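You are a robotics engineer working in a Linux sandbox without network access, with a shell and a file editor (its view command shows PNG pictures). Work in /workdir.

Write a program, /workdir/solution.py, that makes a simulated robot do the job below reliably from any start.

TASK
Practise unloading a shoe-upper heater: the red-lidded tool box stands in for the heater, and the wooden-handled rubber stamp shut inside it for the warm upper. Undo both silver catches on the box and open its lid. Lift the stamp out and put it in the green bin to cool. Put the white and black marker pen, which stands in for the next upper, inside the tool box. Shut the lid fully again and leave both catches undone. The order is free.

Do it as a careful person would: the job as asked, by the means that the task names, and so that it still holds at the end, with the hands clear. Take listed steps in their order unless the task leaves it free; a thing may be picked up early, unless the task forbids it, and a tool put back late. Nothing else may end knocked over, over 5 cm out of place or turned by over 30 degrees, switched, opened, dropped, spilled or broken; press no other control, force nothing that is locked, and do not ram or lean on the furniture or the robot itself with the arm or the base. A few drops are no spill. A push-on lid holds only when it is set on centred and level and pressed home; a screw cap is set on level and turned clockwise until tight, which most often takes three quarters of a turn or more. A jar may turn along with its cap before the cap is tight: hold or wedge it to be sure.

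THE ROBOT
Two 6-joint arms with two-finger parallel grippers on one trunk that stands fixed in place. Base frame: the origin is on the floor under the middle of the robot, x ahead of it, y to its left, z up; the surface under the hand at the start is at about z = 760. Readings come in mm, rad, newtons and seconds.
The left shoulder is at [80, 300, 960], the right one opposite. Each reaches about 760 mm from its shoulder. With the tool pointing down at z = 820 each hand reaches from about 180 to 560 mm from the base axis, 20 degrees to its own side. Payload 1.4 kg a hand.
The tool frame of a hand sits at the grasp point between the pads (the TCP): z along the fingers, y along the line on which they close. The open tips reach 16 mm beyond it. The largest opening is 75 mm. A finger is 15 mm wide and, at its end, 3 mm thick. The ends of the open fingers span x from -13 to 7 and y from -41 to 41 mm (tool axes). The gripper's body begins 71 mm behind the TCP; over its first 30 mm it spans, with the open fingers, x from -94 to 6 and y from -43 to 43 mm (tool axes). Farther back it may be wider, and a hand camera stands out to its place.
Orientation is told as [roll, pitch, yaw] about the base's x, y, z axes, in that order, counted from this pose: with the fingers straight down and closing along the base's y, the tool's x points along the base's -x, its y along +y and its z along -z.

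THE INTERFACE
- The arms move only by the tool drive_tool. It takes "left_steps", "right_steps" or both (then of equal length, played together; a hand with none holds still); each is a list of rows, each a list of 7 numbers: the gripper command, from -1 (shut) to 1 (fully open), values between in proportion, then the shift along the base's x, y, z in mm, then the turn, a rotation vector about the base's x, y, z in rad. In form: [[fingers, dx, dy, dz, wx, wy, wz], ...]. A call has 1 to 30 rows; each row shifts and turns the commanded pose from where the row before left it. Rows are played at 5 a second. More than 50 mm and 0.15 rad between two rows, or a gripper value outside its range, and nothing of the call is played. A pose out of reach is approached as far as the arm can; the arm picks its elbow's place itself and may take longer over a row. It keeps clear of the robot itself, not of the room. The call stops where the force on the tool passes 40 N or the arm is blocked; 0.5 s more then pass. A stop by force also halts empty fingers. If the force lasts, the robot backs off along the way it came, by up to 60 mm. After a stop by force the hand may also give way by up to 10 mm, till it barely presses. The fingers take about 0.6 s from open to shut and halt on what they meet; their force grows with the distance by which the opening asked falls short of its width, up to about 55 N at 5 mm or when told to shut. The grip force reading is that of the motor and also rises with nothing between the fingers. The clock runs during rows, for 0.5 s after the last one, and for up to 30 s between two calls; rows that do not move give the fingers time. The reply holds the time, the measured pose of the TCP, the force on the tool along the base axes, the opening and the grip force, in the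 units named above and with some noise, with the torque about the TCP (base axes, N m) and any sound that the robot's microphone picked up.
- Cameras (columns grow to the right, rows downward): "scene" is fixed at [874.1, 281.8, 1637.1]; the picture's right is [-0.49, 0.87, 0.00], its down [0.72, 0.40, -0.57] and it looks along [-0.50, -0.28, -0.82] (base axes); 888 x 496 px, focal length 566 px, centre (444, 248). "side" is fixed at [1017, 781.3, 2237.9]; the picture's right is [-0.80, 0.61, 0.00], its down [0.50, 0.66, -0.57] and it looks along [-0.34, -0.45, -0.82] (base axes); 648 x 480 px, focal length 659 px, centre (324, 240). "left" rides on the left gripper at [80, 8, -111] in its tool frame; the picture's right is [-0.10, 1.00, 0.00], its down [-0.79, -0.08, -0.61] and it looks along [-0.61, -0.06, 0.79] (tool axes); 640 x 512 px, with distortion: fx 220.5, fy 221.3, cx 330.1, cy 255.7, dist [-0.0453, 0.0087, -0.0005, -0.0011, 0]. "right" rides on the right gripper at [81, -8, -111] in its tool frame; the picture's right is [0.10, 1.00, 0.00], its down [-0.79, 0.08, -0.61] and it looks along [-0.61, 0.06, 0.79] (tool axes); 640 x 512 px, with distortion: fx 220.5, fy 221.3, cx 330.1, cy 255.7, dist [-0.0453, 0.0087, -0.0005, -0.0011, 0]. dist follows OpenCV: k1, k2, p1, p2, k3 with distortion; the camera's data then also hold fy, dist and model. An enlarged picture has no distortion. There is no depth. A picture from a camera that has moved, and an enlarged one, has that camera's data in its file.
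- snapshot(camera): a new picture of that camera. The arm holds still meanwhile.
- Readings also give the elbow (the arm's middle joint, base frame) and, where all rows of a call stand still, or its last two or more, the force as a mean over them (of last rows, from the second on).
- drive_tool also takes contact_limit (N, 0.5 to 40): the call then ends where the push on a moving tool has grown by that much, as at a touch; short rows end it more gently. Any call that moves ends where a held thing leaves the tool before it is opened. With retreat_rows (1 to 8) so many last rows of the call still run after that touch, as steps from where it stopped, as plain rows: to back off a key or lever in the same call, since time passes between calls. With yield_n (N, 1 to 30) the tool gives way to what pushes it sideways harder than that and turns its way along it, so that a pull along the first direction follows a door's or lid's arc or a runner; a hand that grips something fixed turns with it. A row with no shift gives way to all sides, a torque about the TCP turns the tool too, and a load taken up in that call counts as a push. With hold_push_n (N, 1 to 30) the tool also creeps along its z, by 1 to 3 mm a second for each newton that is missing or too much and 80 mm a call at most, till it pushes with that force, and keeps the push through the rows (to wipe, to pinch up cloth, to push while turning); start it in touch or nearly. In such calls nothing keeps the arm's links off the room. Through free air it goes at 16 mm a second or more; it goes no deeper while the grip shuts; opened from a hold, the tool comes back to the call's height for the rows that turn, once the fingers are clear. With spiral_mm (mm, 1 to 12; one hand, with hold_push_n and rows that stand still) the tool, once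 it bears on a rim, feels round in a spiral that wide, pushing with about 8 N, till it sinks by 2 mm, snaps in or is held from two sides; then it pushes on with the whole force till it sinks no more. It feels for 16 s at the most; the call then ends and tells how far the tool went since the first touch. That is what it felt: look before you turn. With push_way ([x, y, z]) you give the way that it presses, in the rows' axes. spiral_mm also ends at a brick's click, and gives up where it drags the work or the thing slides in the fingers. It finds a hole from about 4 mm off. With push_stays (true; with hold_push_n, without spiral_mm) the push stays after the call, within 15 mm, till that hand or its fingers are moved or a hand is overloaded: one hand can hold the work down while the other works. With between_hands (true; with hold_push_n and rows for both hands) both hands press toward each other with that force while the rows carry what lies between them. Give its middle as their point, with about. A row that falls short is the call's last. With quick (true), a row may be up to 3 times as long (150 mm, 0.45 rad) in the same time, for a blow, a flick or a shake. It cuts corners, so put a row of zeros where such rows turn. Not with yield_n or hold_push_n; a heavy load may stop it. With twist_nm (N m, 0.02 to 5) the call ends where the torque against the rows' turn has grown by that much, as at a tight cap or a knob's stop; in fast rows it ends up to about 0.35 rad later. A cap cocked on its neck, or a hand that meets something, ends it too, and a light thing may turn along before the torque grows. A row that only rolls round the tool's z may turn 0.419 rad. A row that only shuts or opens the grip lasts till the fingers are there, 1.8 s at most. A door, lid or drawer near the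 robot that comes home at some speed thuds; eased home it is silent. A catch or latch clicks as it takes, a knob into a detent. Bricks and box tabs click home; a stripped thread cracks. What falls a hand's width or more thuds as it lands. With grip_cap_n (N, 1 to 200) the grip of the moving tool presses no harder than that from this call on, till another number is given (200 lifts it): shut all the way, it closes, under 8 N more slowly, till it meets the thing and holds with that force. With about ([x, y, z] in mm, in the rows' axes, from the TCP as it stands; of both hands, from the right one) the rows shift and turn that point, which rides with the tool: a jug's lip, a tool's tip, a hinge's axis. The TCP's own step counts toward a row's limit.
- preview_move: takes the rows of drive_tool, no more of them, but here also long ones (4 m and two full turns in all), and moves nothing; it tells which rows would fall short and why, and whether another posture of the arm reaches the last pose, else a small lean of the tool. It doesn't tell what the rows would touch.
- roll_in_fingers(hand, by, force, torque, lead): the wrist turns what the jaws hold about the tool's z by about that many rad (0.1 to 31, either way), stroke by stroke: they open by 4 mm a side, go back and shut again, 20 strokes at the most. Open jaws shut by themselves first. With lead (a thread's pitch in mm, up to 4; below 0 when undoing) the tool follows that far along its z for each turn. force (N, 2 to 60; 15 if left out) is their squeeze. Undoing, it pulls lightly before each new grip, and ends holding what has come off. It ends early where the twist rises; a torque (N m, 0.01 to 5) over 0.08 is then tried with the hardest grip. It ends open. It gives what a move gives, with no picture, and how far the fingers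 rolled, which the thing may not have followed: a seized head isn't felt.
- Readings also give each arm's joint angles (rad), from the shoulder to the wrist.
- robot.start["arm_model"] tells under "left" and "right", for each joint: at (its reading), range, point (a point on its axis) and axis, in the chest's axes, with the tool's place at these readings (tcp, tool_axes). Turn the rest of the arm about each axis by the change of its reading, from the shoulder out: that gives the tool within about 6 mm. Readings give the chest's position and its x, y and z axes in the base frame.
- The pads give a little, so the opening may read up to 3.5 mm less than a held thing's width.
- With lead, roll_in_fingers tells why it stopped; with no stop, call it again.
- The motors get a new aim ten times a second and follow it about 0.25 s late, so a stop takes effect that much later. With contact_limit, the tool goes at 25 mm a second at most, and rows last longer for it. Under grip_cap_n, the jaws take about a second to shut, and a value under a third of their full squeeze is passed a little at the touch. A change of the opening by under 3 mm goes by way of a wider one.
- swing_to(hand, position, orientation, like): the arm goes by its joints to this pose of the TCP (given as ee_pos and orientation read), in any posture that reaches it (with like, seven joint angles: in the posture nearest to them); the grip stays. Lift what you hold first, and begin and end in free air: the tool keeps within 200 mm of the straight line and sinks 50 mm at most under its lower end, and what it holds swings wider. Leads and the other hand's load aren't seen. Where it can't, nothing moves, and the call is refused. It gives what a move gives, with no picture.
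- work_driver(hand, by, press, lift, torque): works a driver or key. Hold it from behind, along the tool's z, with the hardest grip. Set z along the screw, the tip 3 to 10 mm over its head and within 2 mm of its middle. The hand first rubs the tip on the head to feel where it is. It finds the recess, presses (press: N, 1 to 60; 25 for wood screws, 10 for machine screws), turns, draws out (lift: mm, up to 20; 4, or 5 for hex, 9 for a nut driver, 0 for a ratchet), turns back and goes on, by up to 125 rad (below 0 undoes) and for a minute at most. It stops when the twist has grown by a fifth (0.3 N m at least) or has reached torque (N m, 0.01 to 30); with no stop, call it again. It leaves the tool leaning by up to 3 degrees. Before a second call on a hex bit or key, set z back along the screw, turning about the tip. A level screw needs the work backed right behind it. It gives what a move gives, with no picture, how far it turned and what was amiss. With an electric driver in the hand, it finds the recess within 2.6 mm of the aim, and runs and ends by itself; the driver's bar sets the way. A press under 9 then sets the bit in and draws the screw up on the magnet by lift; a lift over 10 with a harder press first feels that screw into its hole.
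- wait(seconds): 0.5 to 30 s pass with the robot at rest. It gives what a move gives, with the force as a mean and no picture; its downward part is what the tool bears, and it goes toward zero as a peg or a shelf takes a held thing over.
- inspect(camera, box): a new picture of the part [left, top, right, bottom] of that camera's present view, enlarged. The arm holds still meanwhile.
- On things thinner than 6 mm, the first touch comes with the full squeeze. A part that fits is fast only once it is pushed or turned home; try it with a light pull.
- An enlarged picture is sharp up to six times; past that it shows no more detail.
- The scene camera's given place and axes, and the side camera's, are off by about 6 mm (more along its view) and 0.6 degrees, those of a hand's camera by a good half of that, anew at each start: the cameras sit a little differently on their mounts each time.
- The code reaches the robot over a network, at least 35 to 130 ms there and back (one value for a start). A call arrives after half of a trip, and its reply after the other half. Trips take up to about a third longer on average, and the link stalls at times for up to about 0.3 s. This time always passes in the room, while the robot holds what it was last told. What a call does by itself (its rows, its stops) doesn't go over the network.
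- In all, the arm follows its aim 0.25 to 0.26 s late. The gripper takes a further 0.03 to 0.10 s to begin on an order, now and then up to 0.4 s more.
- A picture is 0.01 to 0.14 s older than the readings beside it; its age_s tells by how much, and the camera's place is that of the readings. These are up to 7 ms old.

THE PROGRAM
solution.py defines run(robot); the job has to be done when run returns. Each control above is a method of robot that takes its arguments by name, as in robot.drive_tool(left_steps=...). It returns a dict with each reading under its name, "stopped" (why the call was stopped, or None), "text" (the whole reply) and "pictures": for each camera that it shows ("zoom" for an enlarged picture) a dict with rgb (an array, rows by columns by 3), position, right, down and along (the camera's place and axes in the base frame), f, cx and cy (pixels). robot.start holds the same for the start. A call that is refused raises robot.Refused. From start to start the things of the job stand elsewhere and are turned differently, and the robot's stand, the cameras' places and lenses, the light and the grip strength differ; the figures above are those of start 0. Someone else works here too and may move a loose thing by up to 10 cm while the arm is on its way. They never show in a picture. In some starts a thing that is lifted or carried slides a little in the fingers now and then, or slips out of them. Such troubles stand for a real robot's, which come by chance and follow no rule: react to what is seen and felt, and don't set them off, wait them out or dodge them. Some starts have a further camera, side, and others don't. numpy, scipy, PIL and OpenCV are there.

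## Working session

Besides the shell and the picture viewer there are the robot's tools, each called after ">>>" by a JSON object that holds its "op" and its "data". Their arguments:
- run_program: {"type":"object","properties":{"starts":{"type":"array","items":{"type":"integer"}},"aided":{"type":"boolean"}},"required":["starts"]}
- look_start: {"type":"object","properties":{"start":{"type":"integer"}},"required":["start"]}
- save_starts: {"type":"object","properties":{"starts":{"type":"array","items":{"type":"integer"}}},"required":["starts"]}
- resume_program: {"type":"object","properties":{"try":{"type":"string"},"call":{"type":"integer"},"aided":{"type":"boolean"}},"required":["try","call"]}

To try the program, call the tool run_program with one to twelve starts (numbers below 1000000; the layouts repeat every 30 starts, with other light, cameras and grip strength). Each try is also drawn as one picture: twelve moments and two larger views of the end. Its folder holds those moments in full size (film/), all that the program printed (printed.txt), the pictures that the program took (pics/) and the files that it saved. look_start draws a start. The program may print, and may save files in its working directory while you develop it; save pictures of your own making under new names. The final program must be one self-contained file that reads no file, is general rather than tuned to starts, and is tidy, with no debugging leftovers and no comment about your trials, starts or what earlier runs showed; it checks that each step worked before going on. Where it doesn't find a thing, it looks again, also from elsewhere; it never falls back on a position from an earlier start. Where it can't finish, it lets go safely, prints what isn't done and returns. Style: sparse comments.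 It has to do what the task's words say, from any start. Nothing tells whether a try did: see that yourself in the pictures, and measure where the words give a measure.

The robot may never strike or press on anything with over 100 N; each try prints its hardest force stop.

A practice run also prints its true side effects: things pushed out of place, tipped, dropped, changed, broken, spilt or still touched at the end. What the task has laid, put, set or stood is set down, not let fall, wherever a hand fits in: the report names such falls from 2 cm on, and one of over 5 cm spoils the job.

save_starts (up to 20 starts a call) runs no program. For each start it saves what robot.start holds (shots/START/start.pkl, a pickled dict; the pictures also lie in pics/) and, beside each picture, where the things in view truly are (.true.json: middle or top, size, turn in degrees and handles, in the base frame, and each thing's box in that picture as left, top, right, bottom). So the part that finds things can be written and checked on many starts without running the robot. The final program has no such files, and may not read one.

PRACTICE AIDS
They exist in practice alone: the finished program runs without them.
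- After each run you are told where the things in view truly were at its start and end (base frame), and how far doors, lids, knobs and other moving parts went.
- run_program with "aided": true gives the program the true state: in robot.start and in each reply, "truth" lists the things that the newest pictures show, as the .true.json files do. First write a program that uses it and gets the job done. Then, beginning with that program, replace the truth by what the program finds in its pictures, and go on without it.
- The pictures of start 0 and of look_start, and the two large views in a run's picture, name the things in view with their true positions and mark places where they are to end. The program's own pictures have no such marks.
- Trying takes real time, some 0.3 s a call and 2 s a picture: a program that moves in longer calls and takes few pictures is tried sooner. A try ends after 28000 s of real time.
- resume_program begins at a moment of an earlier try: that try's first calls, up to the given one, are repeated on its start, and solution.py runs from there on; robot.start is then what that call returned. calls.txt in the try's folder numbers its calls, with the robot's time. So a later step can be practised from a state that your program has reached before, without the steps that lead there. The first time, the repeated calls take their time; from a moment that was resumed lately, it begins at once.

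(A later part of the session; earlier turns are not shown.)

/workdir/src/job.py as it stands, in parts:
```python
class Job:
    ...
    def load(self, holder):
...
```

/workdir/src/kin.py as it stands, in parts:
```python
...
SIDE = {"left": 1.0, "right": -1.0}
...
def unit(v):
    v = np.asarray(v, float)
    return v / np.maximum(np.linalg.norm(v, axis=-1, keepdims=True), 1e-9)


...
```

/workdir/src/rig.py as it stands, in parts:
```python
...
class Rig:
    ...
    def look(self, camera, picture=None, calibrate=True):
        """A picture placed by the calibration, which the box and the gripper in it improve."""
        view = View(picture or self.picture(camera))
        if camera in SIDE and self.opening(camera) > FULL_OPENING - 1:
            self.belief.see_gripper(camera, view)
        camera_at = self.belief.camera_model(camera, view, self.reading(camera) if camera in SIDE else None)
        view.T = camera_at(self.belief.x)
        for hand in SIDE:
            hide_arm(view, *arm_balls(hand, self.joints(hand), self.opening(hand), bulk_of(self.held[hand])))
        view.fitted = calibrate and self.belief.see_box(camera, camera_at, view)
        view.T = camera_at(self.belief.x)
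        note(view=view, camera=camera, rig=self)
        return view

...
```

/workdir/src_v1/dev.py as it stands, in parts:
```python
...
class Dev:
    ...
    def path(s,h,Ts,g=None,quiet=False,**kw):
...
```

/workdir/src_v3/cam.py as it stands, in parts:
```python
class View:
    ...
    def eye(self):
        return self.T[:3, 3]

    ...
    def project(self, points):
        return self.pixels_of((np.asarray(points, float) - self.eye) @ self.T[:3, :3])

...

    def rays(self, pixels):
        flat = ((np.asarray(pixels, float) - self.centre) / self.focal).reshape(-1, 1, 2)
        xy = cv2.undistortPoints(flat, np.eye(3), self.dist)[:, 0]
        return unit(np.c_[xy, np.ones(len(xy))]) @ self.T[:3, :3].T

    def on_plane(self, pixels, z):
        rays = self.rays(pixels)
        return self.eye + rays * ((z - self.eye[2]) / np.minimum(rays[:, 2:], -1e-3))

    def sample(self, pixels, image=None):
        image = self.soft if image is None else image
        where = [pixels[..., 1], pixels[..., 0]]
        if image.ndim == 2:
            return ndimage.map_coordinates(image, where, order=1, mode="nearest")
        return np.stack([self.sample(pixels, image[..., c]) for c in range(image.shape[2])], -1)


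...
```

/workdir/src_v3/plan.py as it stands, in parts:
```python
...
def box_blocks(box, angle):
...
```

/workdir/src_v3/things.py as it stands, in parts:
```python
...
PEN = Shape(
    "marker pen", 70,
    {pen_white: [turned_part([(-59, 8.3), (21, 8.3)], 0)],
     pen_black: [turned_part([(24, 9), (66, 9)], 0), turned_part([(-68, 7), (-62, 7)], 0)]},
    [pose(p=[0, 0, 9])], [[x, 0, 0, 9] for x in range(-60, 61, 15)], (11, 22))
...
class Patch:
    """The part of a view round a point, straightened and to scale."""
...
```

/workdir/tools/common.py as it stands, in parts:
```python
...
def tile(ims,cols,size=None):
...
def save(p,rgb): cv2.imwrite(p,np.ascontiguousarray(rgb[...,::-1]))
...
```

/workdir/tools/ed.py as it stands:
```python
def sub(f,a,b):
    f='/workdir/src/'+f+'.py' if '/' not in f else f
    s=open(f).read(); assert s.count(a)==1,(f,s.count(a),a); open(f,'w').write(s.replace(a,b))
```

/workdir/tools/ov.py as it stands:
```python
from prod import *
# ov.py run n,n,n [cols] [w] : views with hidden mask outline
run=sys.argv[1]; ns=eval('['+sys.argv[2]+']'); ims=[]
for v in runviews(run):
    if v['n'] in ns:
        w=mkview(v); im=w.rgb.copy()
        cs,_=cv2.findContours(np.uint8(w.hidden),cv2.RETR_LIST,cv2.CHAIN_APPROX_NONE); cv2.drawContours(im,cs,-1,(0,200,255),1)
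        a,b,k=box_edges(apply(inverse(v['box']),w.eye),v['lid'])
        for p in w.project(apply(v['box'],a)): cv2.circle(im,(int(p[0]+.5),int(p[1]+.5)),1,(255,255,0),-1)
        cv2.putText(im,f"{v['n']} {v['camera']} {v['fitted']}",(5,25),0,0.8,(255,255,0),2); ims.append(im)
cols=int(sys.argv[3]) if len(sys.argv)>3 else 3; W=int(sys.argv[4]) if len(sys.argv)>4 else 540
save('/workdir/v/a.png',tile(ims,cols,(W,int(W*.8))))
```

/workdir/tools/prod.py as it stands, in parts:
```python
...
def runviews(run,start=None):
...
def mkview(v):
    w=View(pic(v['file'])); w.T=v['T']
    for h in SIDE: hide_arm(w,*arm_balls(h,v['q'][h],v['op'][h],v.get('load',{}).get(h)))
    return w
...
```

```bash
cd /workdir/tools && cat prod.py && cat > ro.py <<'E'
from prod import *
np.set_printoptions(precision=1,suppress=True,linewidth=220)
for run in sys.argv[1:]:
    a,b=run.split('.'); d=f'/workdir/runs/{int(a):03d}_start{b}'
    C=pickle.load(open(d+'/log.pkl','rb'))['calls']
    print(run)
    for n in sorted(int(os.path.basename(f)[:-5]) for f in glob.glob(d+'/*.ckpt')):
        st=pickle.load(open(f'{d}/{n}.ckpt','rb')); B=st['belief']; x=B['x']; P=B['part']
        T={}
        for c in C[:n+1]:
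            for t in c[2].get('truth',[]): T[t['name']]=t
        e=''
        if 'tool box lid' in T and 'tool box' in T:
            an=np.radians(T['tool box']['yaw']); p=np.array(T['tool box lid']['pivot'])[:2]-106*np.array([-np.sin(an),np.cos(an)])
            e=x[P['box']][:2]-p
        print(n,st['task'][:6],'boxerr',e,'L root',x[P['left','root']],'j',np.degrees(x[P['left','joints']]),'R root',x[P['right','root']],'j',np.degrees(x[P['right','joints']]),'scene',x[P['scene']][:3],np.degrees(x[P['scene']][3:]))
E
python3 ro.py 40.24 40.39 | cut -c1-260; python3 ov.py 40.39 166,171,183,187,191,184 3 540
```

```text
from common import *
import os
def note(*a,level=1,**k): 
    if VERB[0]>=level and a: print(*a)
VERB=[0]
for m in ['cam','boxmodel','coll','belief','rig','plan','things','grasps','scene','lid','carry','job']:
    if os.path.exists(f'/workdir/src/{m}.py'): exec(compile(open(f'/workdir/src/{m}.py').read(),f'/workdir/src/{m}.py','exec'))
def calib(s):
    B,log=pickle.load(open(f'/workdir/runs/008_start{s}/log.pkl','rb'))
    return B@pose(p=[0,-3.5,0]),log
def Q(r,h): return np.delete(r[h+'_joint angles'],2)
class Fake:
    def __init__(s,d): s.start=dict(d)
def fakejob(s):
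    d,T=load(s); B=trueB(T); f=Fake(d)
    for h in SIDE: f.start[h+'_joint angles']=np.insert(REST,2,0)
    j=Scene(f); j.belief.reset('box',[*B[:2,3],np.arctan2(B[1,0],B[0,0])],[1,1,.01]); j.home=j.box; return j,d,T,B
def frame(t,z): return pose(turn([0,0,np.radians(t['yaw'])]),[*t['centre'][:2],z])
def fakescene(s):
    j,d,T,B=fakejob(s)
    j.where[PEN]=frame(T['marker pen'],769); j.where[BIN]=frame(T['counting bin'],795); j.where[STAMP]=B@pose(p=[50,0,43])
    j.bench_views=[View(d['pictures'][c]) for c in j.rig.fixed_cameras]
    return j
def off(*a): return ''
def truth(*a): return ''
def runviews(run,start=None):
    d=rundir(run)
    L=pickle.load(open(d+'/log.pkl','rb'))
    fs=sorted(f for f in glob.glob(d+'/pics/*.png') if not f.split('/')[-1].startswith('000'))
    snaps=[i for i,c in enumerate(L['calls']) if c[0] in('snapshot','inspect')]
    n0=min([int(os.path.basename(f)[:-5]) for f in glob.glob(d+'/[0-9]*.ckpt')]+[10**6])%10**6
    fs=fs[-len(snaps):]; out=[]
    for v in L['views']:
        k=[j for j,i in enumerate(snaps) if i<=v['n']-n0 and L['calls'][i][1]['camera']==v['camera']]
        f=fs[k[-1]] if k else d+f"/pics/000_{v['camera']}.png"
        out.append(dict(v,file=f,call=L['calls'][snaps[k[-1]] if k else 0][2],now=[c[2] for c in L['calls'][:v['n']-n0+1] if 'left_opening' in c[2]][-1]))
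    return out
def mkview(v):
    w=View(pic(v['file'])); w.T=v['T']
    for h in SIDE: hide_arm(w,*arm_balls(h,v['q'][h],v['op'][h],v.get('load',{}).get(h)))
    return w
def draw(im,w,shape,T,col):
    m=np.zeros(im.shape[:2],np.uint8)
    for pieces in shape.parts.values():
        m[:]=0
        for p in pieces: cv2.fillConvexPoly(m,cv2.convexHull(np.int32(w.project(apply(T,p))+.5)),1)
        cv2.drawContours(im,cv2.findContours(m,cv2.RETR_LIST,cv2.CHAIN_APPROX_NONE)[0],-1,col,1)
40.24
0 look_r boxerr [-576.   11.] L root [0. 0. 0.] j [0. 0. 0. 0. 0. 0.] R root [0. 0. 0.] j [0. 0. 0. 0. 0. 0.] scene [0. 0. 0.] [0. 0. 0.]
26 unload boxerr [5.1 0.9] L root [-5.6  1.3 -1.4] j [ 1.7 -0.8  0.1 -3.6  0.4  0.8] R root [ 2.7 -2.  -0.7] j [-0.7  0.  -0.1  0.3 -1.4  3. ] scene [1.  2.7 4.5] [0.1 0.3 0.3]
101 unload boxerr [ 7.2 -0.2] L root [-15.8   4.3   0. ] j [ 0.5 -1.3  1.3 -6.2  0.3 -1.2] R root [ 3.8 -1.8 -0.6] j [-0.7  0.2 -0.2  0.2 -1.4  3. ] scene [-0.4  4.2  3.9] [0.1 0.3 0.4]
128 unload boxerr [6.6 0.2] L root [-16.1   3.1   0.5] j [ 0.5 -1.2  1.4 -6.3  0.3 -1.1] R root [ 3.7 -1.8 -0.6] j [-0.7  0.2 -0.2  0.2 -1.4  3. ] scene [-0.4  4.8  4.1] [0.1 0.3 0.5]
172 unload boxerr [ 7.6 -0.4] L root [-16.7   2.9   0.4] j [ 0.5 -1.1  1.3 -6.3  0.3 -1.1] R root [ 3.7 -1.8 -0.6] j [-0.7  0.2 -0.2  0.2 -1.4  3. ] scene [-0.2  4.6  3.8] [0.1 0.3 0.4]
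177 unload boxerr [ 7.6 -0.4] L root [-16.6   2.9   0.6] j [ 0.5 -1.1  1.3 -6.4  0.3 -1.1] R root [ 3.7 -1.8 -0.6] j [-0.7  0.2 -0.2  0.2 -1.4  3. ] scene [-0.2  4.7  3.7] [0.1 0.3 0.4]
193 unload boxerr [ 7.7 -0.5] L root [-16.6   2.8   0.7] j [ 0.5 -1.1  1.3 -6.4  0.3 -1.1] R root [ 3.8 -2.2 -0.7] j [-1.   0.3 -0.1  0.7 -1.1  2.3] scene [-0.1  4.6  3.5] [0.2 0.3 0.4]
214 load boxerr [ 7.7 -0.6] L root [-16.6   2.8   0.7] j [ 0.5 -1.1  1.3 -6.4  0.3 -1.1] R root [ 3.8 -2.3 -0.7] j [-1.   0.3 -0.1  0.7 -1.2  2.4] scene [-0.1  4.7  3.4] [0.2 0.3 0.4]
227 load boxerr [ 7.7 -0.6] L root [-16.6   2.8   0.7] j [ 0.5 -1.1  1.3 -6.4  0.3 -1.1] R root [ 3.8 -2.3 -0.7] j [-1.   0.3 -0.1  0.7 -1.2  2.4] scene [-0.   4.7  3.3] [0.2 0.3 0.4]
245 load boxerr [ 7.8 -0.6] L root [-16.5   2.6   0.9] j [ 0.5 -1.1  1.4 -6.5  0.3 -1.1] R root [ 3.6 -2.4 -0.2] j [-1.   0.3 -0.2  0.7 -1.5  2.3] scene [-0.   4.8  3.3] [0.2 0.3 0.5]
257 load boxerr [ 22.6 -17.8] L root [-17.5   2.9   1.4] j [ 0.5 -0.7  1.1 -6.6  0.3 -1.1] R root [ 3.7 -2.5 -0.2] j [-1.   0.3 -0.2  0.7 -1.5  2.3] scene [-0.1  4.8  3.2] [0.2 0.3 0.5]
278 close_ boxerr [ 23.6 -18.8] L root [-17.5   2.9   1.4] j [ 0.5 -0.7  1.1 -6.6  0.3 -1.1] R root [ 3.7 -2.5 -0.2] j [-1.   0.3 -0.2  0.7 -1.5  2.3] scene [-0.1  4.8  3.2] [0.2 0.3 0.5]
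329 stand_ boxerr [ 6.1 -0.3] L root [-17.5   3.4   1.2] j [ 0.5 -0.8  1.1 -6.6  0.3 -1.1] R root [ 4.1 -3.  -0.3] j [-1.   0.5 -0.2  0.5 -1.7  2.4] scene [-0.2  5.2  3.2] [0.2 0.3 0.5]
40.39
0 look_r boxerr [-576.  -60.] L root [0. 0. 0.] j [0. 0. 0. 0. 0. 0.] R root [0. 0. 0.] j [0. 0. 0. 0. 0. 0.] scene [0. 0. 0.] [0. 0. 0.]
26 lay_pe boxerr [ 8.8 -1.9] L root [-3.  -0.2 -0. ] j [ 0.2 -0.9 -0.1 -2.9  0.7 -0. ] R root [0.  0.5 0.1] j [-0.  -0.4 -0.4 -1.9 -0.2  4.8] scene [-0.2 -0.4  3.9] [ 0.3  0.3 -0.2]
40 unload boxerr [11.8 -1.4] L root [-2.5 -0.5  0.2] j [ 0.3 -0.6 -0.1 -3.2  0.9  0.2] R root [-2.3 -0.1 -0.8] j [-0.4 -0.3 -0.3 -3.  -0.2  4.5] scene [-1.8  0.7  3.5] [ 0.3  0.2 -0.4]
124 unload boxerr [13.3 -3.4] L root [-4.5  1.6 -0.3] j [ 0.2 -1.1  1.  -4.3  0.7  0.6] R root [-2.2 -0.3 -0.8] j [-0.4 -0.3 -0.3 -3.  -0.2  4.5] scene [-2.   0.1  3.4] [ 0.3  0.2 -0.5]
128 unload boxerr [13.3 -3.6] L root [-5.2  2.5  0.3] j [ 0.5 -0.8  0.9 -4.5  1.   0.7] R root [-2.2 -0.3 -0.8] j [-0.4 -0.3 -0.3 -3.  -0.2  4.5] scene [-2.1 -0.1  3.3] [ 0.3  0.2 -0.5]
143 unload boxerr [13.4 -3.5] L root [-5.6  2.1  0.3] j [ 0.4 -0.7  0.8 -4.6  0.9  0.7] R root [-2.2 -0.3 -0.8] j [-0.4 -0.3 -0.3 -3.  -0.2  4.5] scene [-2.3 -0.3  2.8] [ 0.3  0.2 -0.5]
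162 load boxerr [13.3 -3.5] L root [-5.8  2.1  0.3] j [ 0.4 -0.7  0.8 -4.6  0.9  0.7] R root [-2.2 -0.3 -0.8] j [-0.4 -0.3 -0.3 -3.  -0.2  4.5] scene [-2.5 -0.3  2.5] [ 0.3  0.2 -0.6]
179 load boxerr [13.2 -3.5] L root [-5.9  2.   0.4] j [ 0.4 -0.7  0.8 -4.6  0.9  0.7] R root [-2.2 -0.3 -0.8] j [-0.4 -0.3 -0.3 -3.  -0.2  4.5] scene [-2.6 -0.1  2.3] [ 0.3  0.2 -0.6]
211 load boxerr [13.7 -2.4] L root [-5.9  3.4  0.3] j [ 0.4 -0.6  0.7 -4.6  1.   0.7] R root [-3.2 -2.1 -0.4] j [-0.3 -0.3 -0.1 -3.5 -0.3  4.5] scene [-3.3  1.3  1. ] [ 0.3  0.3 -0.6]
243 load boxerr [14.  -1.9] L root [-6.   3.8  0.2] j [ 0.4 -0.6  0.7 -4.7  1.   0.7] R root [-3.8 -2.9 -0.3] j [-0.2 -0.3 -0.1 -3.8 -0.3  4.5] scene [-3.8  2.3  0.4] [ 0.4  0.3 -0.6]
265 load boxerr [14.  -1.7] L root [-6.   4.   0.3] j [ 0.4 -0.6  0.7 -4.7  1.   0.7] R root [-4.1 -3.5 -0. ] j [-0.2 -0.2 -0.1 -3.9 -0.3  4.5] scene [-4.1  3.   0.2] [ 0.4  0.3 -0.6]
270 load boxerr [14.  -1.7] L root [-6.1  4.   0.3] j [ 0.4 -0.6  0.7 -4.7  1.   0.7] R root [-4.1 -3.5 -0. ] j [-0.2 -0.2 -0.1 -3.9 -0.3  4.5] scene [-4.2  3.1  0.1] [ 0.4  0.3 -0.6]
291 load boxerr [14.  -1.5] L root [-6.1  4.1  0.2] j [ 0.4 -0.6  0.7 -4.7  1.   0.7] R root [-4.5 -3.9  0.2] j [-0.2 -0.1 -0.1 -3.9 -0.3  4.5] scene [-4.5  3.8 -0.1] [ 0.4  0.3 -0.6]
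296 load boxerr [14.  -1.5] L root [-6.1  4.1  0.2] j [ 0.4 -0.6  0.7 -4.7  1.   0.7] R root [-4.5 -3.9  0.2] j [-0.2 -0.1 -0.1 -4.  -0.3  4.5] scene [-4.5  3.9 -0.1] [ 0.4  0.3 -0.6]
327 load boxerr [14.2 -1.3] L root [-6.3  4.2  0.2] j [ 0.3 -0.5  0.6 -4.7  1.1  0.8] R root [-4.9 -4.3  0.3] j [-0.2 -0.  -0.2 -4.  -0.3  4.5] scene [-4.9  4.6 -0.4] [ 0.4  0.4 -0.6]
359 load boxerr [14.6 -1. ] L root [-6.1  4.3  0.1] j [ 0.3 -0.5  0.6 -4.7  1.1  0.8] R root [-5.6 -4.8  0.7] j [-0.2  0.2 -0.6 -4.  -0.4  4.4] scene [-5.3  5.4 -0.7] [ 0.5  0.4 -0.7]
391 load boxerr [14.8 -0.8] L root [-6.3  4.4  0.2] j [ 0.3 -0.4  0.5 -4.7  1.1  0.8] R root [-5.9 -5.2  0.9] j [-0.2  0.4 -0.8 -3.9 -0.4  4.4] scene [-5.7  6.  -1. ] [ 0.5  0.4 -0.7]
423 load boxerr [14.8 -0.7] L root [-6.5  4.5  0.2] j [ 0.3 -0.4  0.5 -4.7  1.1  0.8] R root [-6.2 -5.4  1.1] j [-0.2  0.4 -0.8 -4.  -0.4  4.3] scene [-5.9  6.4 -1.1] [ 0.5  0.4 -0.7]
445 load boxerr [14.9 -0.7] L root [-6.4  4.4  0.2] j [ 0.2 -0.4  0.5 -4.7  1.1  0.8] R root [-6.3 -5.5  1.3] j [-0.2  0.5 -0.8 -4.  -0.4  4.3] scene [-6.1  6.7 -1.2] [ 0.5  0.4 -0.7]
459 load boxerr [14.9 -0.7] L root [-6.5  4.4  0.2] j [ 0.2 -0.4  0.5 -4.7  1.1  0.8] R root [-6.4 -5.6  1.3] j [-0.2  0.5 -0.8 -4.  -0.4  4.3] scene [-6.1  6.8 -1.2] [ 0.5  0.4 -0.7]
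473 load boxerr [14.9 -0.7] L root [-6.5  4.4  0.2] j [ 0.2 -0.4  0.5 -4.7  1.1  0.8] R root [-6.4 -5.6  1.3] j [-0.2  0.5 -0.8 -4.  -0.4  4.3] scene [-6.1  6.8 -1.2] [ 0.5  0.4 -0.7]
497 close_ boxerr [14.9 -0.7] L root [-6.5  4.4  0.2] j [ 0.2 -0.4  0.5 -4.7  1.1  0.8] R root [-6.4 -5.6  1.3] j [-0.2  0.5 -0.8 -4.  -0.4  4.3] scene [-6.1  6.9 -1.2] [ 0.5  0.4 -0.7]
546 stand_ boxerr [14.3  1.8] L root [-6.9  3.4  0.7] j [ 0.2 -0.3  0.4 -4.6  1.1  0.7] R root [-6.5 -5.5  1.3] j [-0.2  0.5 -0.8 -4.  -0.4  4.3] scene [-6.2  6.7 -1.1] [ 0.5  0.4 -0.7]
```

View /workdir/v/a.png

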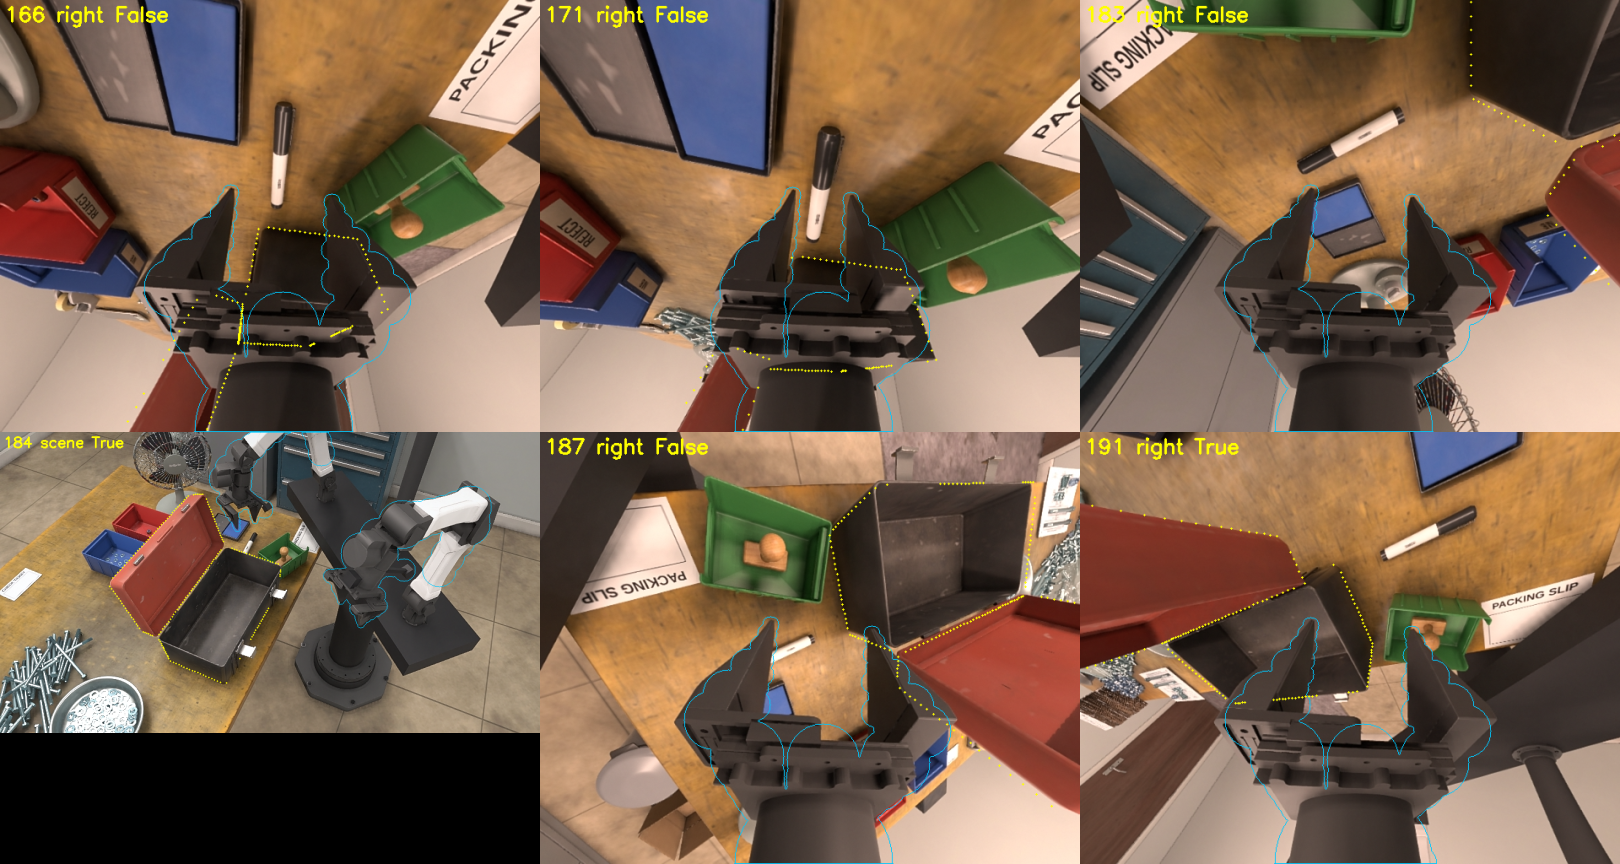

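```bash
cd /workdir/tools && cat > pe.py <<'E'
from prod import *
run=sys.argv[1]; ns=eval('['+sys.argv[2]+']'); pt=np.array(eval(sys.argv[3]),float); ims=[]
for v in runviews(run):
    if v['n'] in ns:
        w=mkview(v); blocks=box_blocks(v['box'],v['lid'])
        P=Patch(PEN,w,pt,blocks)
        u,vv=np.meshgrid(*[np.arange(181)-90]*2)
        rays=unit(np.stack([u,vv,np.full(u.shape,P.focal)],-1))@P.into[:3,:3]
        rgb=w.sample(w.project(w.eye+rays*200))
        ims+=[np.uint8(rgb.clip(0,255))]+[np.uint8(np.stack([(e+1)*127]*3,-1)) for e in P.evidence]
        print(v['n'],v['camera'],'gripper',np.median(w.soft[440:500,260:400].reshape(-1,3),0),'brightest',np.median(rgb[rgb[...,2]>np.percentile(rgb[...,2],98.5)],0))
save('/workdir/v/a.png',tile(ims,6,(260,260)))
E
python3 pe.py 40.39 166,171,183,184,191,195 "[407,-238,769]"
```

```text
166 right gripper [43.67 36.04 31.91] brightest [252.44 220.31 198.88]
171 right gripper [45.09 37.   32.55] brightest [243.56 208.3  186.68]
183 right gripper [50.92 41.93 37.29] brightest [253.03 220.7  199.44]
184 scene gripper [188.51 157.51 105.22] brightest [216.76 206.84 197.88]
191 right gripper [67.01 55.9  50.31] brightest [254.91 247.7  228.2 ]
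195 right gripper [96.95 81.21 73.74] brightest [253.92 238.18 215.79]
```

View /workdir/v/a.png

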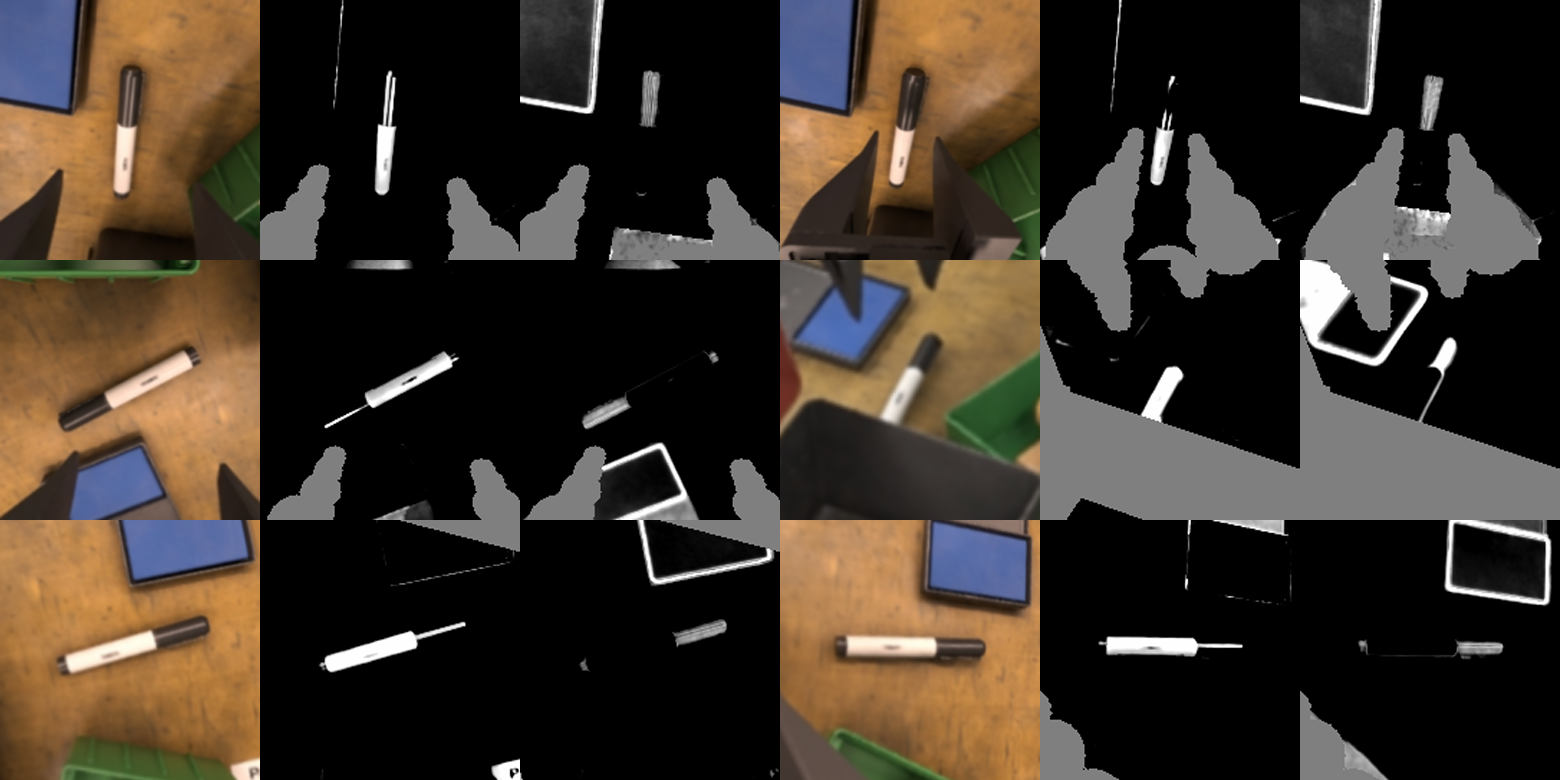

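```bash
cd /workdir/tools && cat > wb.py <<'E'
from prod import *
np.set_printoptions(precision=2,suppress=True,linewidth=220)
seen=set()
for d in sorted(glob.glob('/workdir/runs/0[34]*'))[::-1]:
    s=d.split('start')[1]
    if s in seen or not os.path.exists(d+'/0.ckpt'): continue
    seen.add(s); out=[]
    for h in SIDE:
        R=[]
        for f in sorted(glob.glob(d+f'/pics/*_{h}.png')):
            im=cv2.imread(f)[...,::-1].astype(float); m=im[450:505,280:380].reshape(-1,3).mean(0); R.append([m[0]/m[1],m[2]/m[1],m[1]])
        R=np.array(R); out.append(f"{h[0]} n={len(R):2d} r/g {np.percentile(R[:,0],[0,50,100])} b/g {np.percentile(R[:,1],[0,50,100])} g {np.percentile(R[:,2],[0,100]).round()}")
    print(f'{s:>4}',*out)
E
python3 wb.py; ls ev*.py; sed -n 1,60p ev3.py
```

```text
  54 l n=43 r/g [1.09 1.12 1.15] b/g [0.9  0.93 0.96] g [23. 78.] r n=17 r/g [1.05 1.06 1.17] b/g [0.86 0.96 0.97] g [27. 70.]
  47 l n=24 r/g [0.97 0.99 1.04] b/g [1.02 1.05 1.07] g [25. 72.] r n=12 r/g [1.01 1.02 1.07] b/g [0.97 1.05 1.06] g [25. 50.]
  39 l n=46 r/g [1.06 1.08 1.12] b/g [0.91 0.96 0.97] g [28. 89.] r n=54 r/g [1.19 1.2  1.22] b/g [0.87 0.9  0.91] g [34. 92.]
  34 l n=24 r/g [0.97 0.99 1.02] b/g [1.04 1.08 1.21] g [ 2. 76.] r n=12 r/g [0.97 0.98 1.  ] b/g [1.08 1.1  1.15] g [24. 79.]
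  24 l n=33 r/g [0.98 1.01 1.05] b/g [1.   1.05 1.07] g [33. 85.] r n=15 r/g [0.93 0.95 0.99] b/g [1.   1.09 1.1 ] g [36. 67.]
 117 l n=28 r/g [0.96 0.97 1.04] b/g [0.99 1.02 1.03] g [ 39. 133.] r n=17 r/g [1.04 1.05 1.17] b/g [0.82 0.98 1.  ] g [29. 73.]
  48 l n=29 r/g [1.   1.02 1.09] b/g [0.99 1.02 1.03] g [32. 99.] r n=14 r/g [1.   1.02 1.18] b/g [0.92 0.97 1.02] g [31. 79.]
  28 l n=24 r/g [1.03 1.05 1.09] b/g [0.94 0.97 0.99] g [28. 86.] r n=17 r/g [1.02 1.03 1.18] b/g [0.92 1.   1.02] g [40. 91.]
  87 l n=28 r/g [1.   1.01 1.07] b/g [1.03 1.05 1.06] g [30. 94.] r n=19 r/g [0.99 1.   1.05] b/g [0.97 1.12 1.12] g [35. 88.]
  29 l n=29 r/g [0.99 1.01 1.09] b/g [0.96 1.   1.02] g [21. 60.] r n= 9 r/g [1.01 1.02 1.07] b/g [0.93 0.99 1.01] g [28. 65.]
  27 l n=28 r/g [0.91 0.92 0.97] b/g [1.05 1.07 1.08] g [32. 95.] r n=20 r/g [0.98 1.   1.06] b/g [0.9  1.04 1.05] g [34. 89.]
  26 l n=29 r/g [1.03 1.05 1.08] b/g [0.89 0.92 0.94] g [33. 92.] r n= 7 r/g [1.09 1.09 1.11] b/g [0.87 0.92 0.93] g [23. 38.]
  25 l n=29 r/g [0.97 1.01 1.06] b/g [1.03 1.05 1.07] g [30. 84.] r n= 7 r/g [0.93 0.94 0.95] b/g [1.07 1.1  1.1 ] g [32. 62.]
   0 l n=29 r/g [1.   1.02 1.09] b/g [0.99 1.02 1.03] g [27. 79.] r n= 7 r/g [0.96 0.96 1.  ] b/g [0.97 1.04 1.04] g [26. 57.]
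  57 l n=32 r/g [0.97 0.98 1.  ] b/g [1.06 1.09 1.09] g [26. 80.] r n=20 r/g [1.05 1.05 1.1 ] b/g [0.9  1.02 1.03] g [27. 82.]
  23 l n=29 r/g [1.03 1.05 1.12] b/g [0.99 1.02 1.04] g [33. 90.] r n= 7 r/g [0.93 0.93 0.94] b/g [1.07 1.09 1.1 ] g [48. 92.]
  22 l n=29 r/g [1.   1.01 1.09] b/g [0.94 0.98 0.99] g [36. 98.] r n= 7 r/g [0.99 1.01 1.05] b/g [0.91 0.98 0.99] g [ 37. 101.]
  21 l n=29 r/g [1.02 1.04 1.09] b/g [0.98 1.01 1.03] g [34. 75.] r n= 7 r/g [1.02 1.03 1.04] b/g [0.97 1.02 1.03] g [31. 81.]
  19 l n=29 r/g [0.98 1.   1.05] b/g [0.99 1.02 1.04] g [32. 82.] r n=12 r/g [1.   1.02 1.04] b/g [0.96 0.97 1.01] g [34. 58.]
  20 l n=29 r/g [1.09 1.11 1.15] b/g [0.93 0.98 0.99] g [32. 73.] r n= 7 r/g [1.   1.   1.02] b/g [0.98 1.01 1.03] g [35. 59.]
  18 l n=29 r/g [0.98 1.   1.04] b/g [0.99 1.02 1.04] g [27. 75.] r n=14 r/g [0.99 1.02 1.11] b/g [0.93 0.97 1.03] g [27. 85.]
  17 l n=24 r/g [0.92 0.93 1.  ] b/g [1.11 1.13 1.14] g [23. 72.] r n=13 r/g [0.9  0.92 0.96] b/g [1.11 1.16 1.17] g [28. 77.]
  16 l n=24 r/g [1.04 1.05 1.12] b/g [1.02 1.06 1.07] g [ 32. 105.] r n=13 r/g [0.98 1.   1.01] b/g [1.04 1.07 1.08] g [37. 80.]
  15 l n=21 r/g [1.01 1.04 1.11] b/g [0.93 0.96 0.99] g [31. 71.] r n=15 r/g [0.99 1.01 1.06] b/g [0.95 1.01 1.02] g [32. 77.]
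   9 l n=27 r/g [0.95 0.97 1.04] b/g [0.98 1.02 1.03] g [24. 73.] r n= 6 r/g [1.01 1.02 1.03] b/g [1.01 1.02 1.03] g [34. 62.]
   7 l n=19 r/g [1.03 1.06 1.09] b/g [0.92 0.95 0.97] g [26. 63.] r n=16 r/g [1.06 1.08 1.14] b/g [0.88 0.97 0.98] g [23. 59.]
   6 l n=32 r/g [1.   1.01 1.06] b/g [1.02 1.05 1.06] g [23. 69.] r n= 6 r/g [0.94 0.95 0.95] b/g [1.   1.02 1.03] g [44. 77.]
  14 l n=19 r/g [0.85 0.86 0.93] b/g [1.09 1.11 1.13] g [24. 62.] r n=17 r/g [0.95 0.96 1.  ] b/g [0.99 1.06 1.07] g [25. 68.]
  13 l n=22 r/g [1.01 1.02 1.06] b/g [1.   1.03 1.04] g [27. 72.] r n=16 r/g [1.07 1.08 1.11] b/g [0.94 0.97 0.97] g [36. 53.]
  12 l n=27 r/g [0.98 0.99 1.06] b/g [1.   1.04 1.05] g [21. 68.] r n= 6 r/g [0.97 0.97 1.  ] b/g [0.97 1.02 1.04] g [28. 67.]
  11 l n=23 r/g [1.07 1.08 1.15] b/g [0.91 0.94 0.96] g [ 27. 106.] r n=12 r/g [0.97 0.98 1.01] b/g [0.96 1.06 1.07] g [ 34. 103.]
  10 l n=27 r/g [0.98 1.   1.02] b/g [0.98 1.01 1.03] g [29. 96.] r n=11 r/g [1.   1.03 1.06] b/g [0.96 0.99 1.02] g [36. 76.]
ev.py
ev2.py
ev3.py
from prod import *
np.set_printoptions(precision=2)
# pen-in-box verification views of runs
def cases(runs):
    for r in runs:
        for d in sorted(glob.glob(f'/workdir/runs/{r:03d}_*')):
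            run=f"{r}.{d.split('start')[-1]}"; L=open(d+'/notes.txt').read().split('\n')
            sd=[i for i,l in enumerate(L) if ' set down ' in l and 'cheapest' not in l]
            if not sd: continue
            nx=[l for l in L[sd[-1]:] if ' again marker pen' in l]
            if not nx: continue
            n=int(nx[0].split()[0]); V=[v for v in runviews(run) if v['n'] in (n-1,n)]
            if V[-1]['lid']<1: continue
            yield run,V
if __name__=='__main__':
  ims=[]
  for run,V in cases([27,32,34,35]):
    views=[mkview(v) for v in V]; B=V[-1]['box']; blocks=box_blocks(B,V[-1]['lid'])
    g=likely_places(PEN,views,blocks,B[:3,3],140)
    fits=[fit_shape(PEN,views,blocks,x,PEN.rests,[0.],0.) for x in g]
    T,s=max(fits,key=lambda f:f[1])
    P=[Patch(PEN,v,T[:3,3],blocks) for v in views]; t=sum(p.tally(T) for p in P)
    right,shown,whole=t.T
    print(run,apply(inverse(B),T[:3,3]).round(0),'match',((right+.03*whole)/(shown+.06*whole)).round(2),'right',(right/whole).round(2),'shown',(shown/whole).round(2),[round(float(f[1]),2) for f in fits])
    if run in sys.argv[1:]:
        for p in P: ims+= [np.uint8(np.dstack([e*127+128]*3)) for e in p.evidence]
  if ims: save('/workdir/v/a.png',tile(ims,4,(300,300)))
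```

```bash
cd /workdir/tools && cat > wb2.py <<'E'
from prod import *
np.set_printoptions(precision=2,suppress=True,linewidth=220)
for run in sys.argv[1:]:
    R={}
    for v in runviews(run):
        w=mkview(v); c=w.soft[w.hidden>0]+2
        R.setdefault(v['camera'],[]).append(np.r_[np.median(c/c[:,1:2],0)[[0,2]],len(c)])
    for k,r in R.items():
        r=np.array(r); print(run,f"{k:6s} n={len(r):2d} first {r[0,:2]} r/g {np.percentile(r[:,0],[0,50,100])} b/g {np.percentile(r[:,1],[0,50,100])} px {r[:,2].min()}")
E
python3 wb2.py 40.39 40.34 34.17 32.14 40.54 35.20; cat ev.py ev2.py
```

```text
40.39 scene  n=88 first [1.04 0.98] r/g [1.04 1.04 1.04] b/g [0.97 0.98 0.98] px 24054.0
40.39 side   n=12 first [1.04 0.99] r/g [1.03 1.03 1.04] b/g [0.99 0.99 0.99] px 25848.0
40.39 left   n=47 first [1.07 0.96] r/g [1.07 1.08 1.1 ] b/g [0.93 0.96 0.97] px 47202.0
40.39 right  n=53 first [1.21 0.88] r/g [1.19 1.2  1.22] b/g [0.88 0.9  0.91] px 47443.0
40.34 scene  n=24 first [0.99 1.07] r/g [0.99 0.99 0.99] b/g [1.06 1.07 1.07] px 35933.0
40.34 side   n=12 first [1.   1.05] r/g [1. 1. 1.] b/g [1.05 1.05 1.05] px 24626.0
40.34 left   n=25 first [0.99 1.09] r/g [0.98 0.99 0.99] b/g [1.05 1.07 1.12] px 43301.0
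40.34 right  n=11 first [0.98 1.13] r/g [0.98 0.98 1.  ] b/g [1.07 1.09 1.13] px 47154.0
34.17 scene  n=25 first [1.01 1.08] r/g [1.   1.01 1.01] b/g [1.08 1.08 1.1 ] px 41896.0
34.17 side   n=12 first [0.97 1.1 ] r/g [0.97 0.97 0.97] b/g [1.1  1.11 1.11] px 23993.0
34.17 left   n=25 first [0.93 1.13] r/g [0.93 0.94 0.96] b/g [1.11 1.13 1.14] px 46538.0
34.17 right  n=12 first [0.93 1.13] r/g [0.92 0.93 0.96] b/g [1.1  1.14 1.15] px 46863.0
32.14 scene  n=21 first [0.99 1.04] r/g [0.98 0.98 0.99] b/g [1.04 1.05 1.06] px 25465.0
32.14 side   n= 6 first [1.01 1.02] r/g [1.01 1.01 1.01] b/g [1.02 1.02 1.02] px 24081.0
32.14 left   n=20 first [0.87 1.12] r/g [0.87 0.87 0.9 ] b/g [1.1  1.11 1.12] px 46451.0
32.14 right  n=18 first [0.97 1.06] r/g [0.96 0.97 0.98] b/g [1.02 1.05 1.06] px 48057.0
40.54 scene  n=47 first [1.04 0.99] r/g [1.04 1.04 1.05] b/g [0.99 0.99 1.  ] px 27026.0
40.54 side   n=35 first [1.08 0.97] r/g [1.07 1.07 1.08] b/g [0.96 0.97 0.97] px 21903.0
40.54 left   n=47 first [1.09 0.94] r/g [1.09 1.1  1.12] b/g [0.91 0.95 0.96] px 51712.0
40.54 right  n=18 first [1.06 0.96] r/g [1.06 1.06 1.13] b/g [0.89 0.96 0.97] px 47628.0
from prod import *
TN = {PEN: 'marker pen', STAMP: 'rubber stamp', BIN: 'counting bin'}
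def cases(runs):
    for run in runs:
        T={}
        for v in runviews(run):
            now={t['name']:t for t in v['call'].get('truth',[])}; T.update(now)
            if 'tool box' not in T or 'counting bin' not in T: continue
            C=v['box']@inverse(trueB(T)); v['true']={}
            for sh,n in TN.items():
                if n in now: v['true'][sh]=C@frame(now[n],now[n]['centre'][2])
            b=C@frame(T['counting bin'],795)
            v['blocks']=box_blocks(v['box'],v['lid'])+TRUNK; v['blocks2']=v['blocks']+tub(shifted(b,-UP*35),BIN_HALF,4,FLOOR,BIN_HEIGHT)
            v['run']=run; yield v
def allruns(*ns): return [f"{n}.{d.split('start')[-1]}" for n in ns for d in sorted(glob.glob(f'/workdir/runs/{n:03d}_*'))]
def show(p,w,T,label):
    u,v=np.meshgrid(*[np.arange(p.size)-p.size//2]*2)
    rays=unit(np.stack([u,v,np.full(u.shape,p.focal)],-1))@p.into[:3,:3]
    im=np.uint8(w.sample(w.project(w.eye+rays*100))).copy()
    e=np.zeros_like(im); e[...,0]=(p.evidence[0]+1)*127*p.shown; e[...,1]=(p.evidence[-1]+1)*127*p.shown; e[...,2]=~p.shown*120
    for m in p.masks(T): cv2.drawContours(e,cv2.findContours(m,cv2.RETR_LIST,cv2.CHAIN_APPROX_NONE)[0],-1,(255,255,255),1)
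    im=np.hstack([im,e]); cv2.putText(im,label,(2,12),0,0.42,(0,255,255),1); return im
if __name__=='__main__':
    out=[]
    for v in cases(allruns(*eval(sys.argv[1]+','))):
        if PEN not in v['true'] or v['true'][PEN][2,3]>776 or any(l is not None for l in v['load'].values()): continue
        w=mkview(v); T=v['true'][PEN]; p=Patch(PEN,w,T[:3,3],v['blocks2'])
        fl=(T[2,3]>771)*4*UP; f=lambda q:p.score(shifted(resting(q,PEN.rests[0]),fl))
        a=np.arctan2(T[1,0],T[0,0])
        _,q=max((climb(f,np.r_[T[:2,3],a+k],(4,2,.7),70) for k in (0,np.pi)),key=lambda x:x[0])
        T2=shifted(resting(q,PEN.rests[0]),fl); r,s,wh=p.tally(T2).T
        m=(r+.03*wh)/(s+.06*wh)
        if p.shown[sum(p.masks(T))>0].mean()>.5: out.append((m.min(),v['camera'],m,show(p,w,T2,f"{v['run']} {v['n']} {v['camera']} {m.round(2)} d{300/p.weight:.0f}")))
    for c in ('right','left','scene','side'):
        o=[x[2] for x in out if x[1]==c]
        if o: print(c,len(o),np.percentile(o,[0,10,50],axis=0).T)
    out=sorted([o for o in out if o[1] in sys.argv[2]],key=lambda x:x[0])
    save('/workdir/v/a.png',tile([o[3] for o in out[:20]],4))
import prod
from ev import *
# ev2.py runs shape reach : candidates of find on hand+scene pairs
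C=[]
def nt(*a,cand=None,**k):
    if cand: C.append(cand)
prod.note=nt
sh=eval(sys.argv[2]); reach=float(sys.argv[3]); rows=[]; ims=[]; prev=None; miss=0
for v in cases(allruns(*eval(sys.argv[1]+','))):
    if prev is not None and prev['camera'] in SIDE and v['camera']=='scene' and v['n']==prev['n']+1 and all(l is None for l in v['load'].values()):
        t={**v['true'],**prev['true']}.get(sh); ws=[mkview(prev),mkview(v)]; bl=v['blocks' if sh is BIN else 'blocks2']; C.clear()
        if t is not None or reach>300:
            f=find(sh,ws,bl,apply(v['box'],[150,30,0]) if reach>300 else t[:3,3],reach); hit=False
            for T,m,s in C:
                ok=t is not None and np.linalg.norm((T-t)[:3,3])<14; hit|=ok
                rows.append((ok,m,s))
                if (ok and (m<.66) and s>.2) or (not ok and m>.52 and s>.17):
                    ims.append((m if ok else 1.18-m,np.vstack([show(Patch(sh,w,T[:3,3],bl),w,T,f"{v['run']} {v['n']} {ok} {m:.2f} {s:.2f}") for w in ws])))
            if t is not None and not hit: print('no candidate',v['run'],v['n'],[round(float(Patch(sh,w,t[:3,3],bl).shown[sum(Patch(sh,w,t[:3,3],bl).masks(t))>0].mean()),1) for w in ws],end='; ')
    prev=v
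R=np.array(rows); 
print('\ntrue',np.sort(R[(R[:,0]>0)&(R[:,2]>.2),1])[:12],(R[:,0]>0).sum()); print('false',np.sort(R[(R[:,0]==0)&(R[:,2]>.2),1])[::-1][:12])
if ims: save('/workdir/v/a.png',tile([i[1] for i in sorted(ims,key=lambda i:i[0])[:8]],4))Traceback (most recent call last):
  File "/workdir/tools/wb2.py", line 5, in <module>
    for v in runviews(run):
             ~~~~~~~~^^^^^
  File "/workdir/tools/prod.py", line 27, in runviews
    d=rundir(run)
  File "/workdir/tools/common.py", line 49, in rundir
    r=str(run).split('.'); return sorted(glob.glob(f"/workdir/runs/{int(r[0]):03d}_start{r[1] if len(r)>1 else '*'}"))[0]
                                  ~~~~~~~~~~~~~~~~~~~~~~~~~~~~~~~~~~~~~~~~~~~~~~~~~~~~~~~~~~~~~~~~~~~~~~~~~~~~~~~~~~~~^^^
IndexError: list index out of range
```

```bash
cd /workdir/tools && python3 - <<'E'
from ed import sub
sub('cam','''    def rays(self, pixels):
        flat = ((np.asarray(pixels, float) - self.centre) / self.focal).reshape(-1, 1, 2)
        xy = cv2.undistortPoints(flat, np.eye(3), self.dist)[:, 0]
        return unit(np.c_[xy, np.ones(len(xy))]) @ self.T[:3, :3].T

    def on_plane(self, pixels, z):
        rays = self.rays(pixels)
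        return self.eye + rays * ((z - self.eye[2]) / np.minimum(rays[:, 2:], -1e-3))
''','''    def take_out_cast(self):
        """Balances the colours by the robot's arms, which are grey."""
        arms = self.soft[self.hidden > 0] + 2
        if len(arms) > 2000:
            gain = np.clip([1.01, 1.0, 1.025] / np.median(arms / arms[:, 1:2], 0), 0.75, 1.33)
            self.soft = np.float32(np.minimum(self.soft * gain, 255 * gain.min()))
''')
sub('rig','''        view.fitted = calibrate''','''        view.take_out_cast()
        view.fitted = calibrate''')
sub('/workdir/tools/prod.py',"""v.get('load',{}).get(h)))
    return w""","""v.get('load',{}).get(h)))
    if not os.environ.get('RAW'): w.take_out_cast()
    return w""")
E
grep -n "rays(\|on_plane\|\.rgb" ../src/*.py
(time RAW=1 python3 ev.py 34,36,39,40 none) 2>&1 | tail -9 > /tmp/raw.txt & (time python3 ev.py 34,36,39,40 rightleft) 2>&1 | tail -14; wait; cat /tmp/raw.txt
```

```text
../src/cam.py:5:        self.rgb = np.ascontiguousarray(np.asarray(picture["rgb"])[..., :3])
../src/cam.py:6:        self.soft = cv2.GaussianBlur(self.rgb.astype(np.float32), (0, 0), 0.8)
../src/cam.py:7:        self.hidden = np.zeros(self.rgb.shape[:2], np.float32)
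../src/cam.py:8:        self.size = np.array(self.rgb.shape[1::-1])
../src/grasps.py:11:    angles = np.stack(np.broadcast_arrays(*degrees), -1)
../src/kin.py:57:    return np.stack(np.broadcast_arrays(x, np.cross(z, x), z), -1)
../src/lid.py:68:    pad = np.stack(np.broadcast_arrays(0, -np.sign(R[..., 2, 1]) * opening / 2, 16 - depth), -1)
../src/lid.py:69:    edge = np.stack(np.broadcast_arrays(x, HINGE[1] - LID_RADIUS, RIM_Z), -1)
right 222 [[0.03 0.55 0.84]
 [0.03 0.51 0.78]]
left 57 [[0.49 0.66 0.84]
 [0.18 0.52 0.69]]
scene 257 [[0.03 0.7  0.86]
 [0.03 0.57 0.72]]
side 223 [[0.03 0.7  0.9 ]
 [0.03 0.5  0.66]]

real	3m57.662s
user	3m49.169s
sys	0m4.097s
                            ~~~~^^^^^^^^^^^^^^^^^^^^^^^^^^^^
  File "/workdir/tools/common.py", line 10, in tile
    if size is None: size=(max(i.shape[1] for i in ims),max(i.shape[0] for i in ims))
                           ~~~^^^^^^^^^^^^^^^^^^^^^^^^^
ValueError: max() iterable argument is empty

real	3m49.913s
user	3m38.394s
sys	0m1.857s
```

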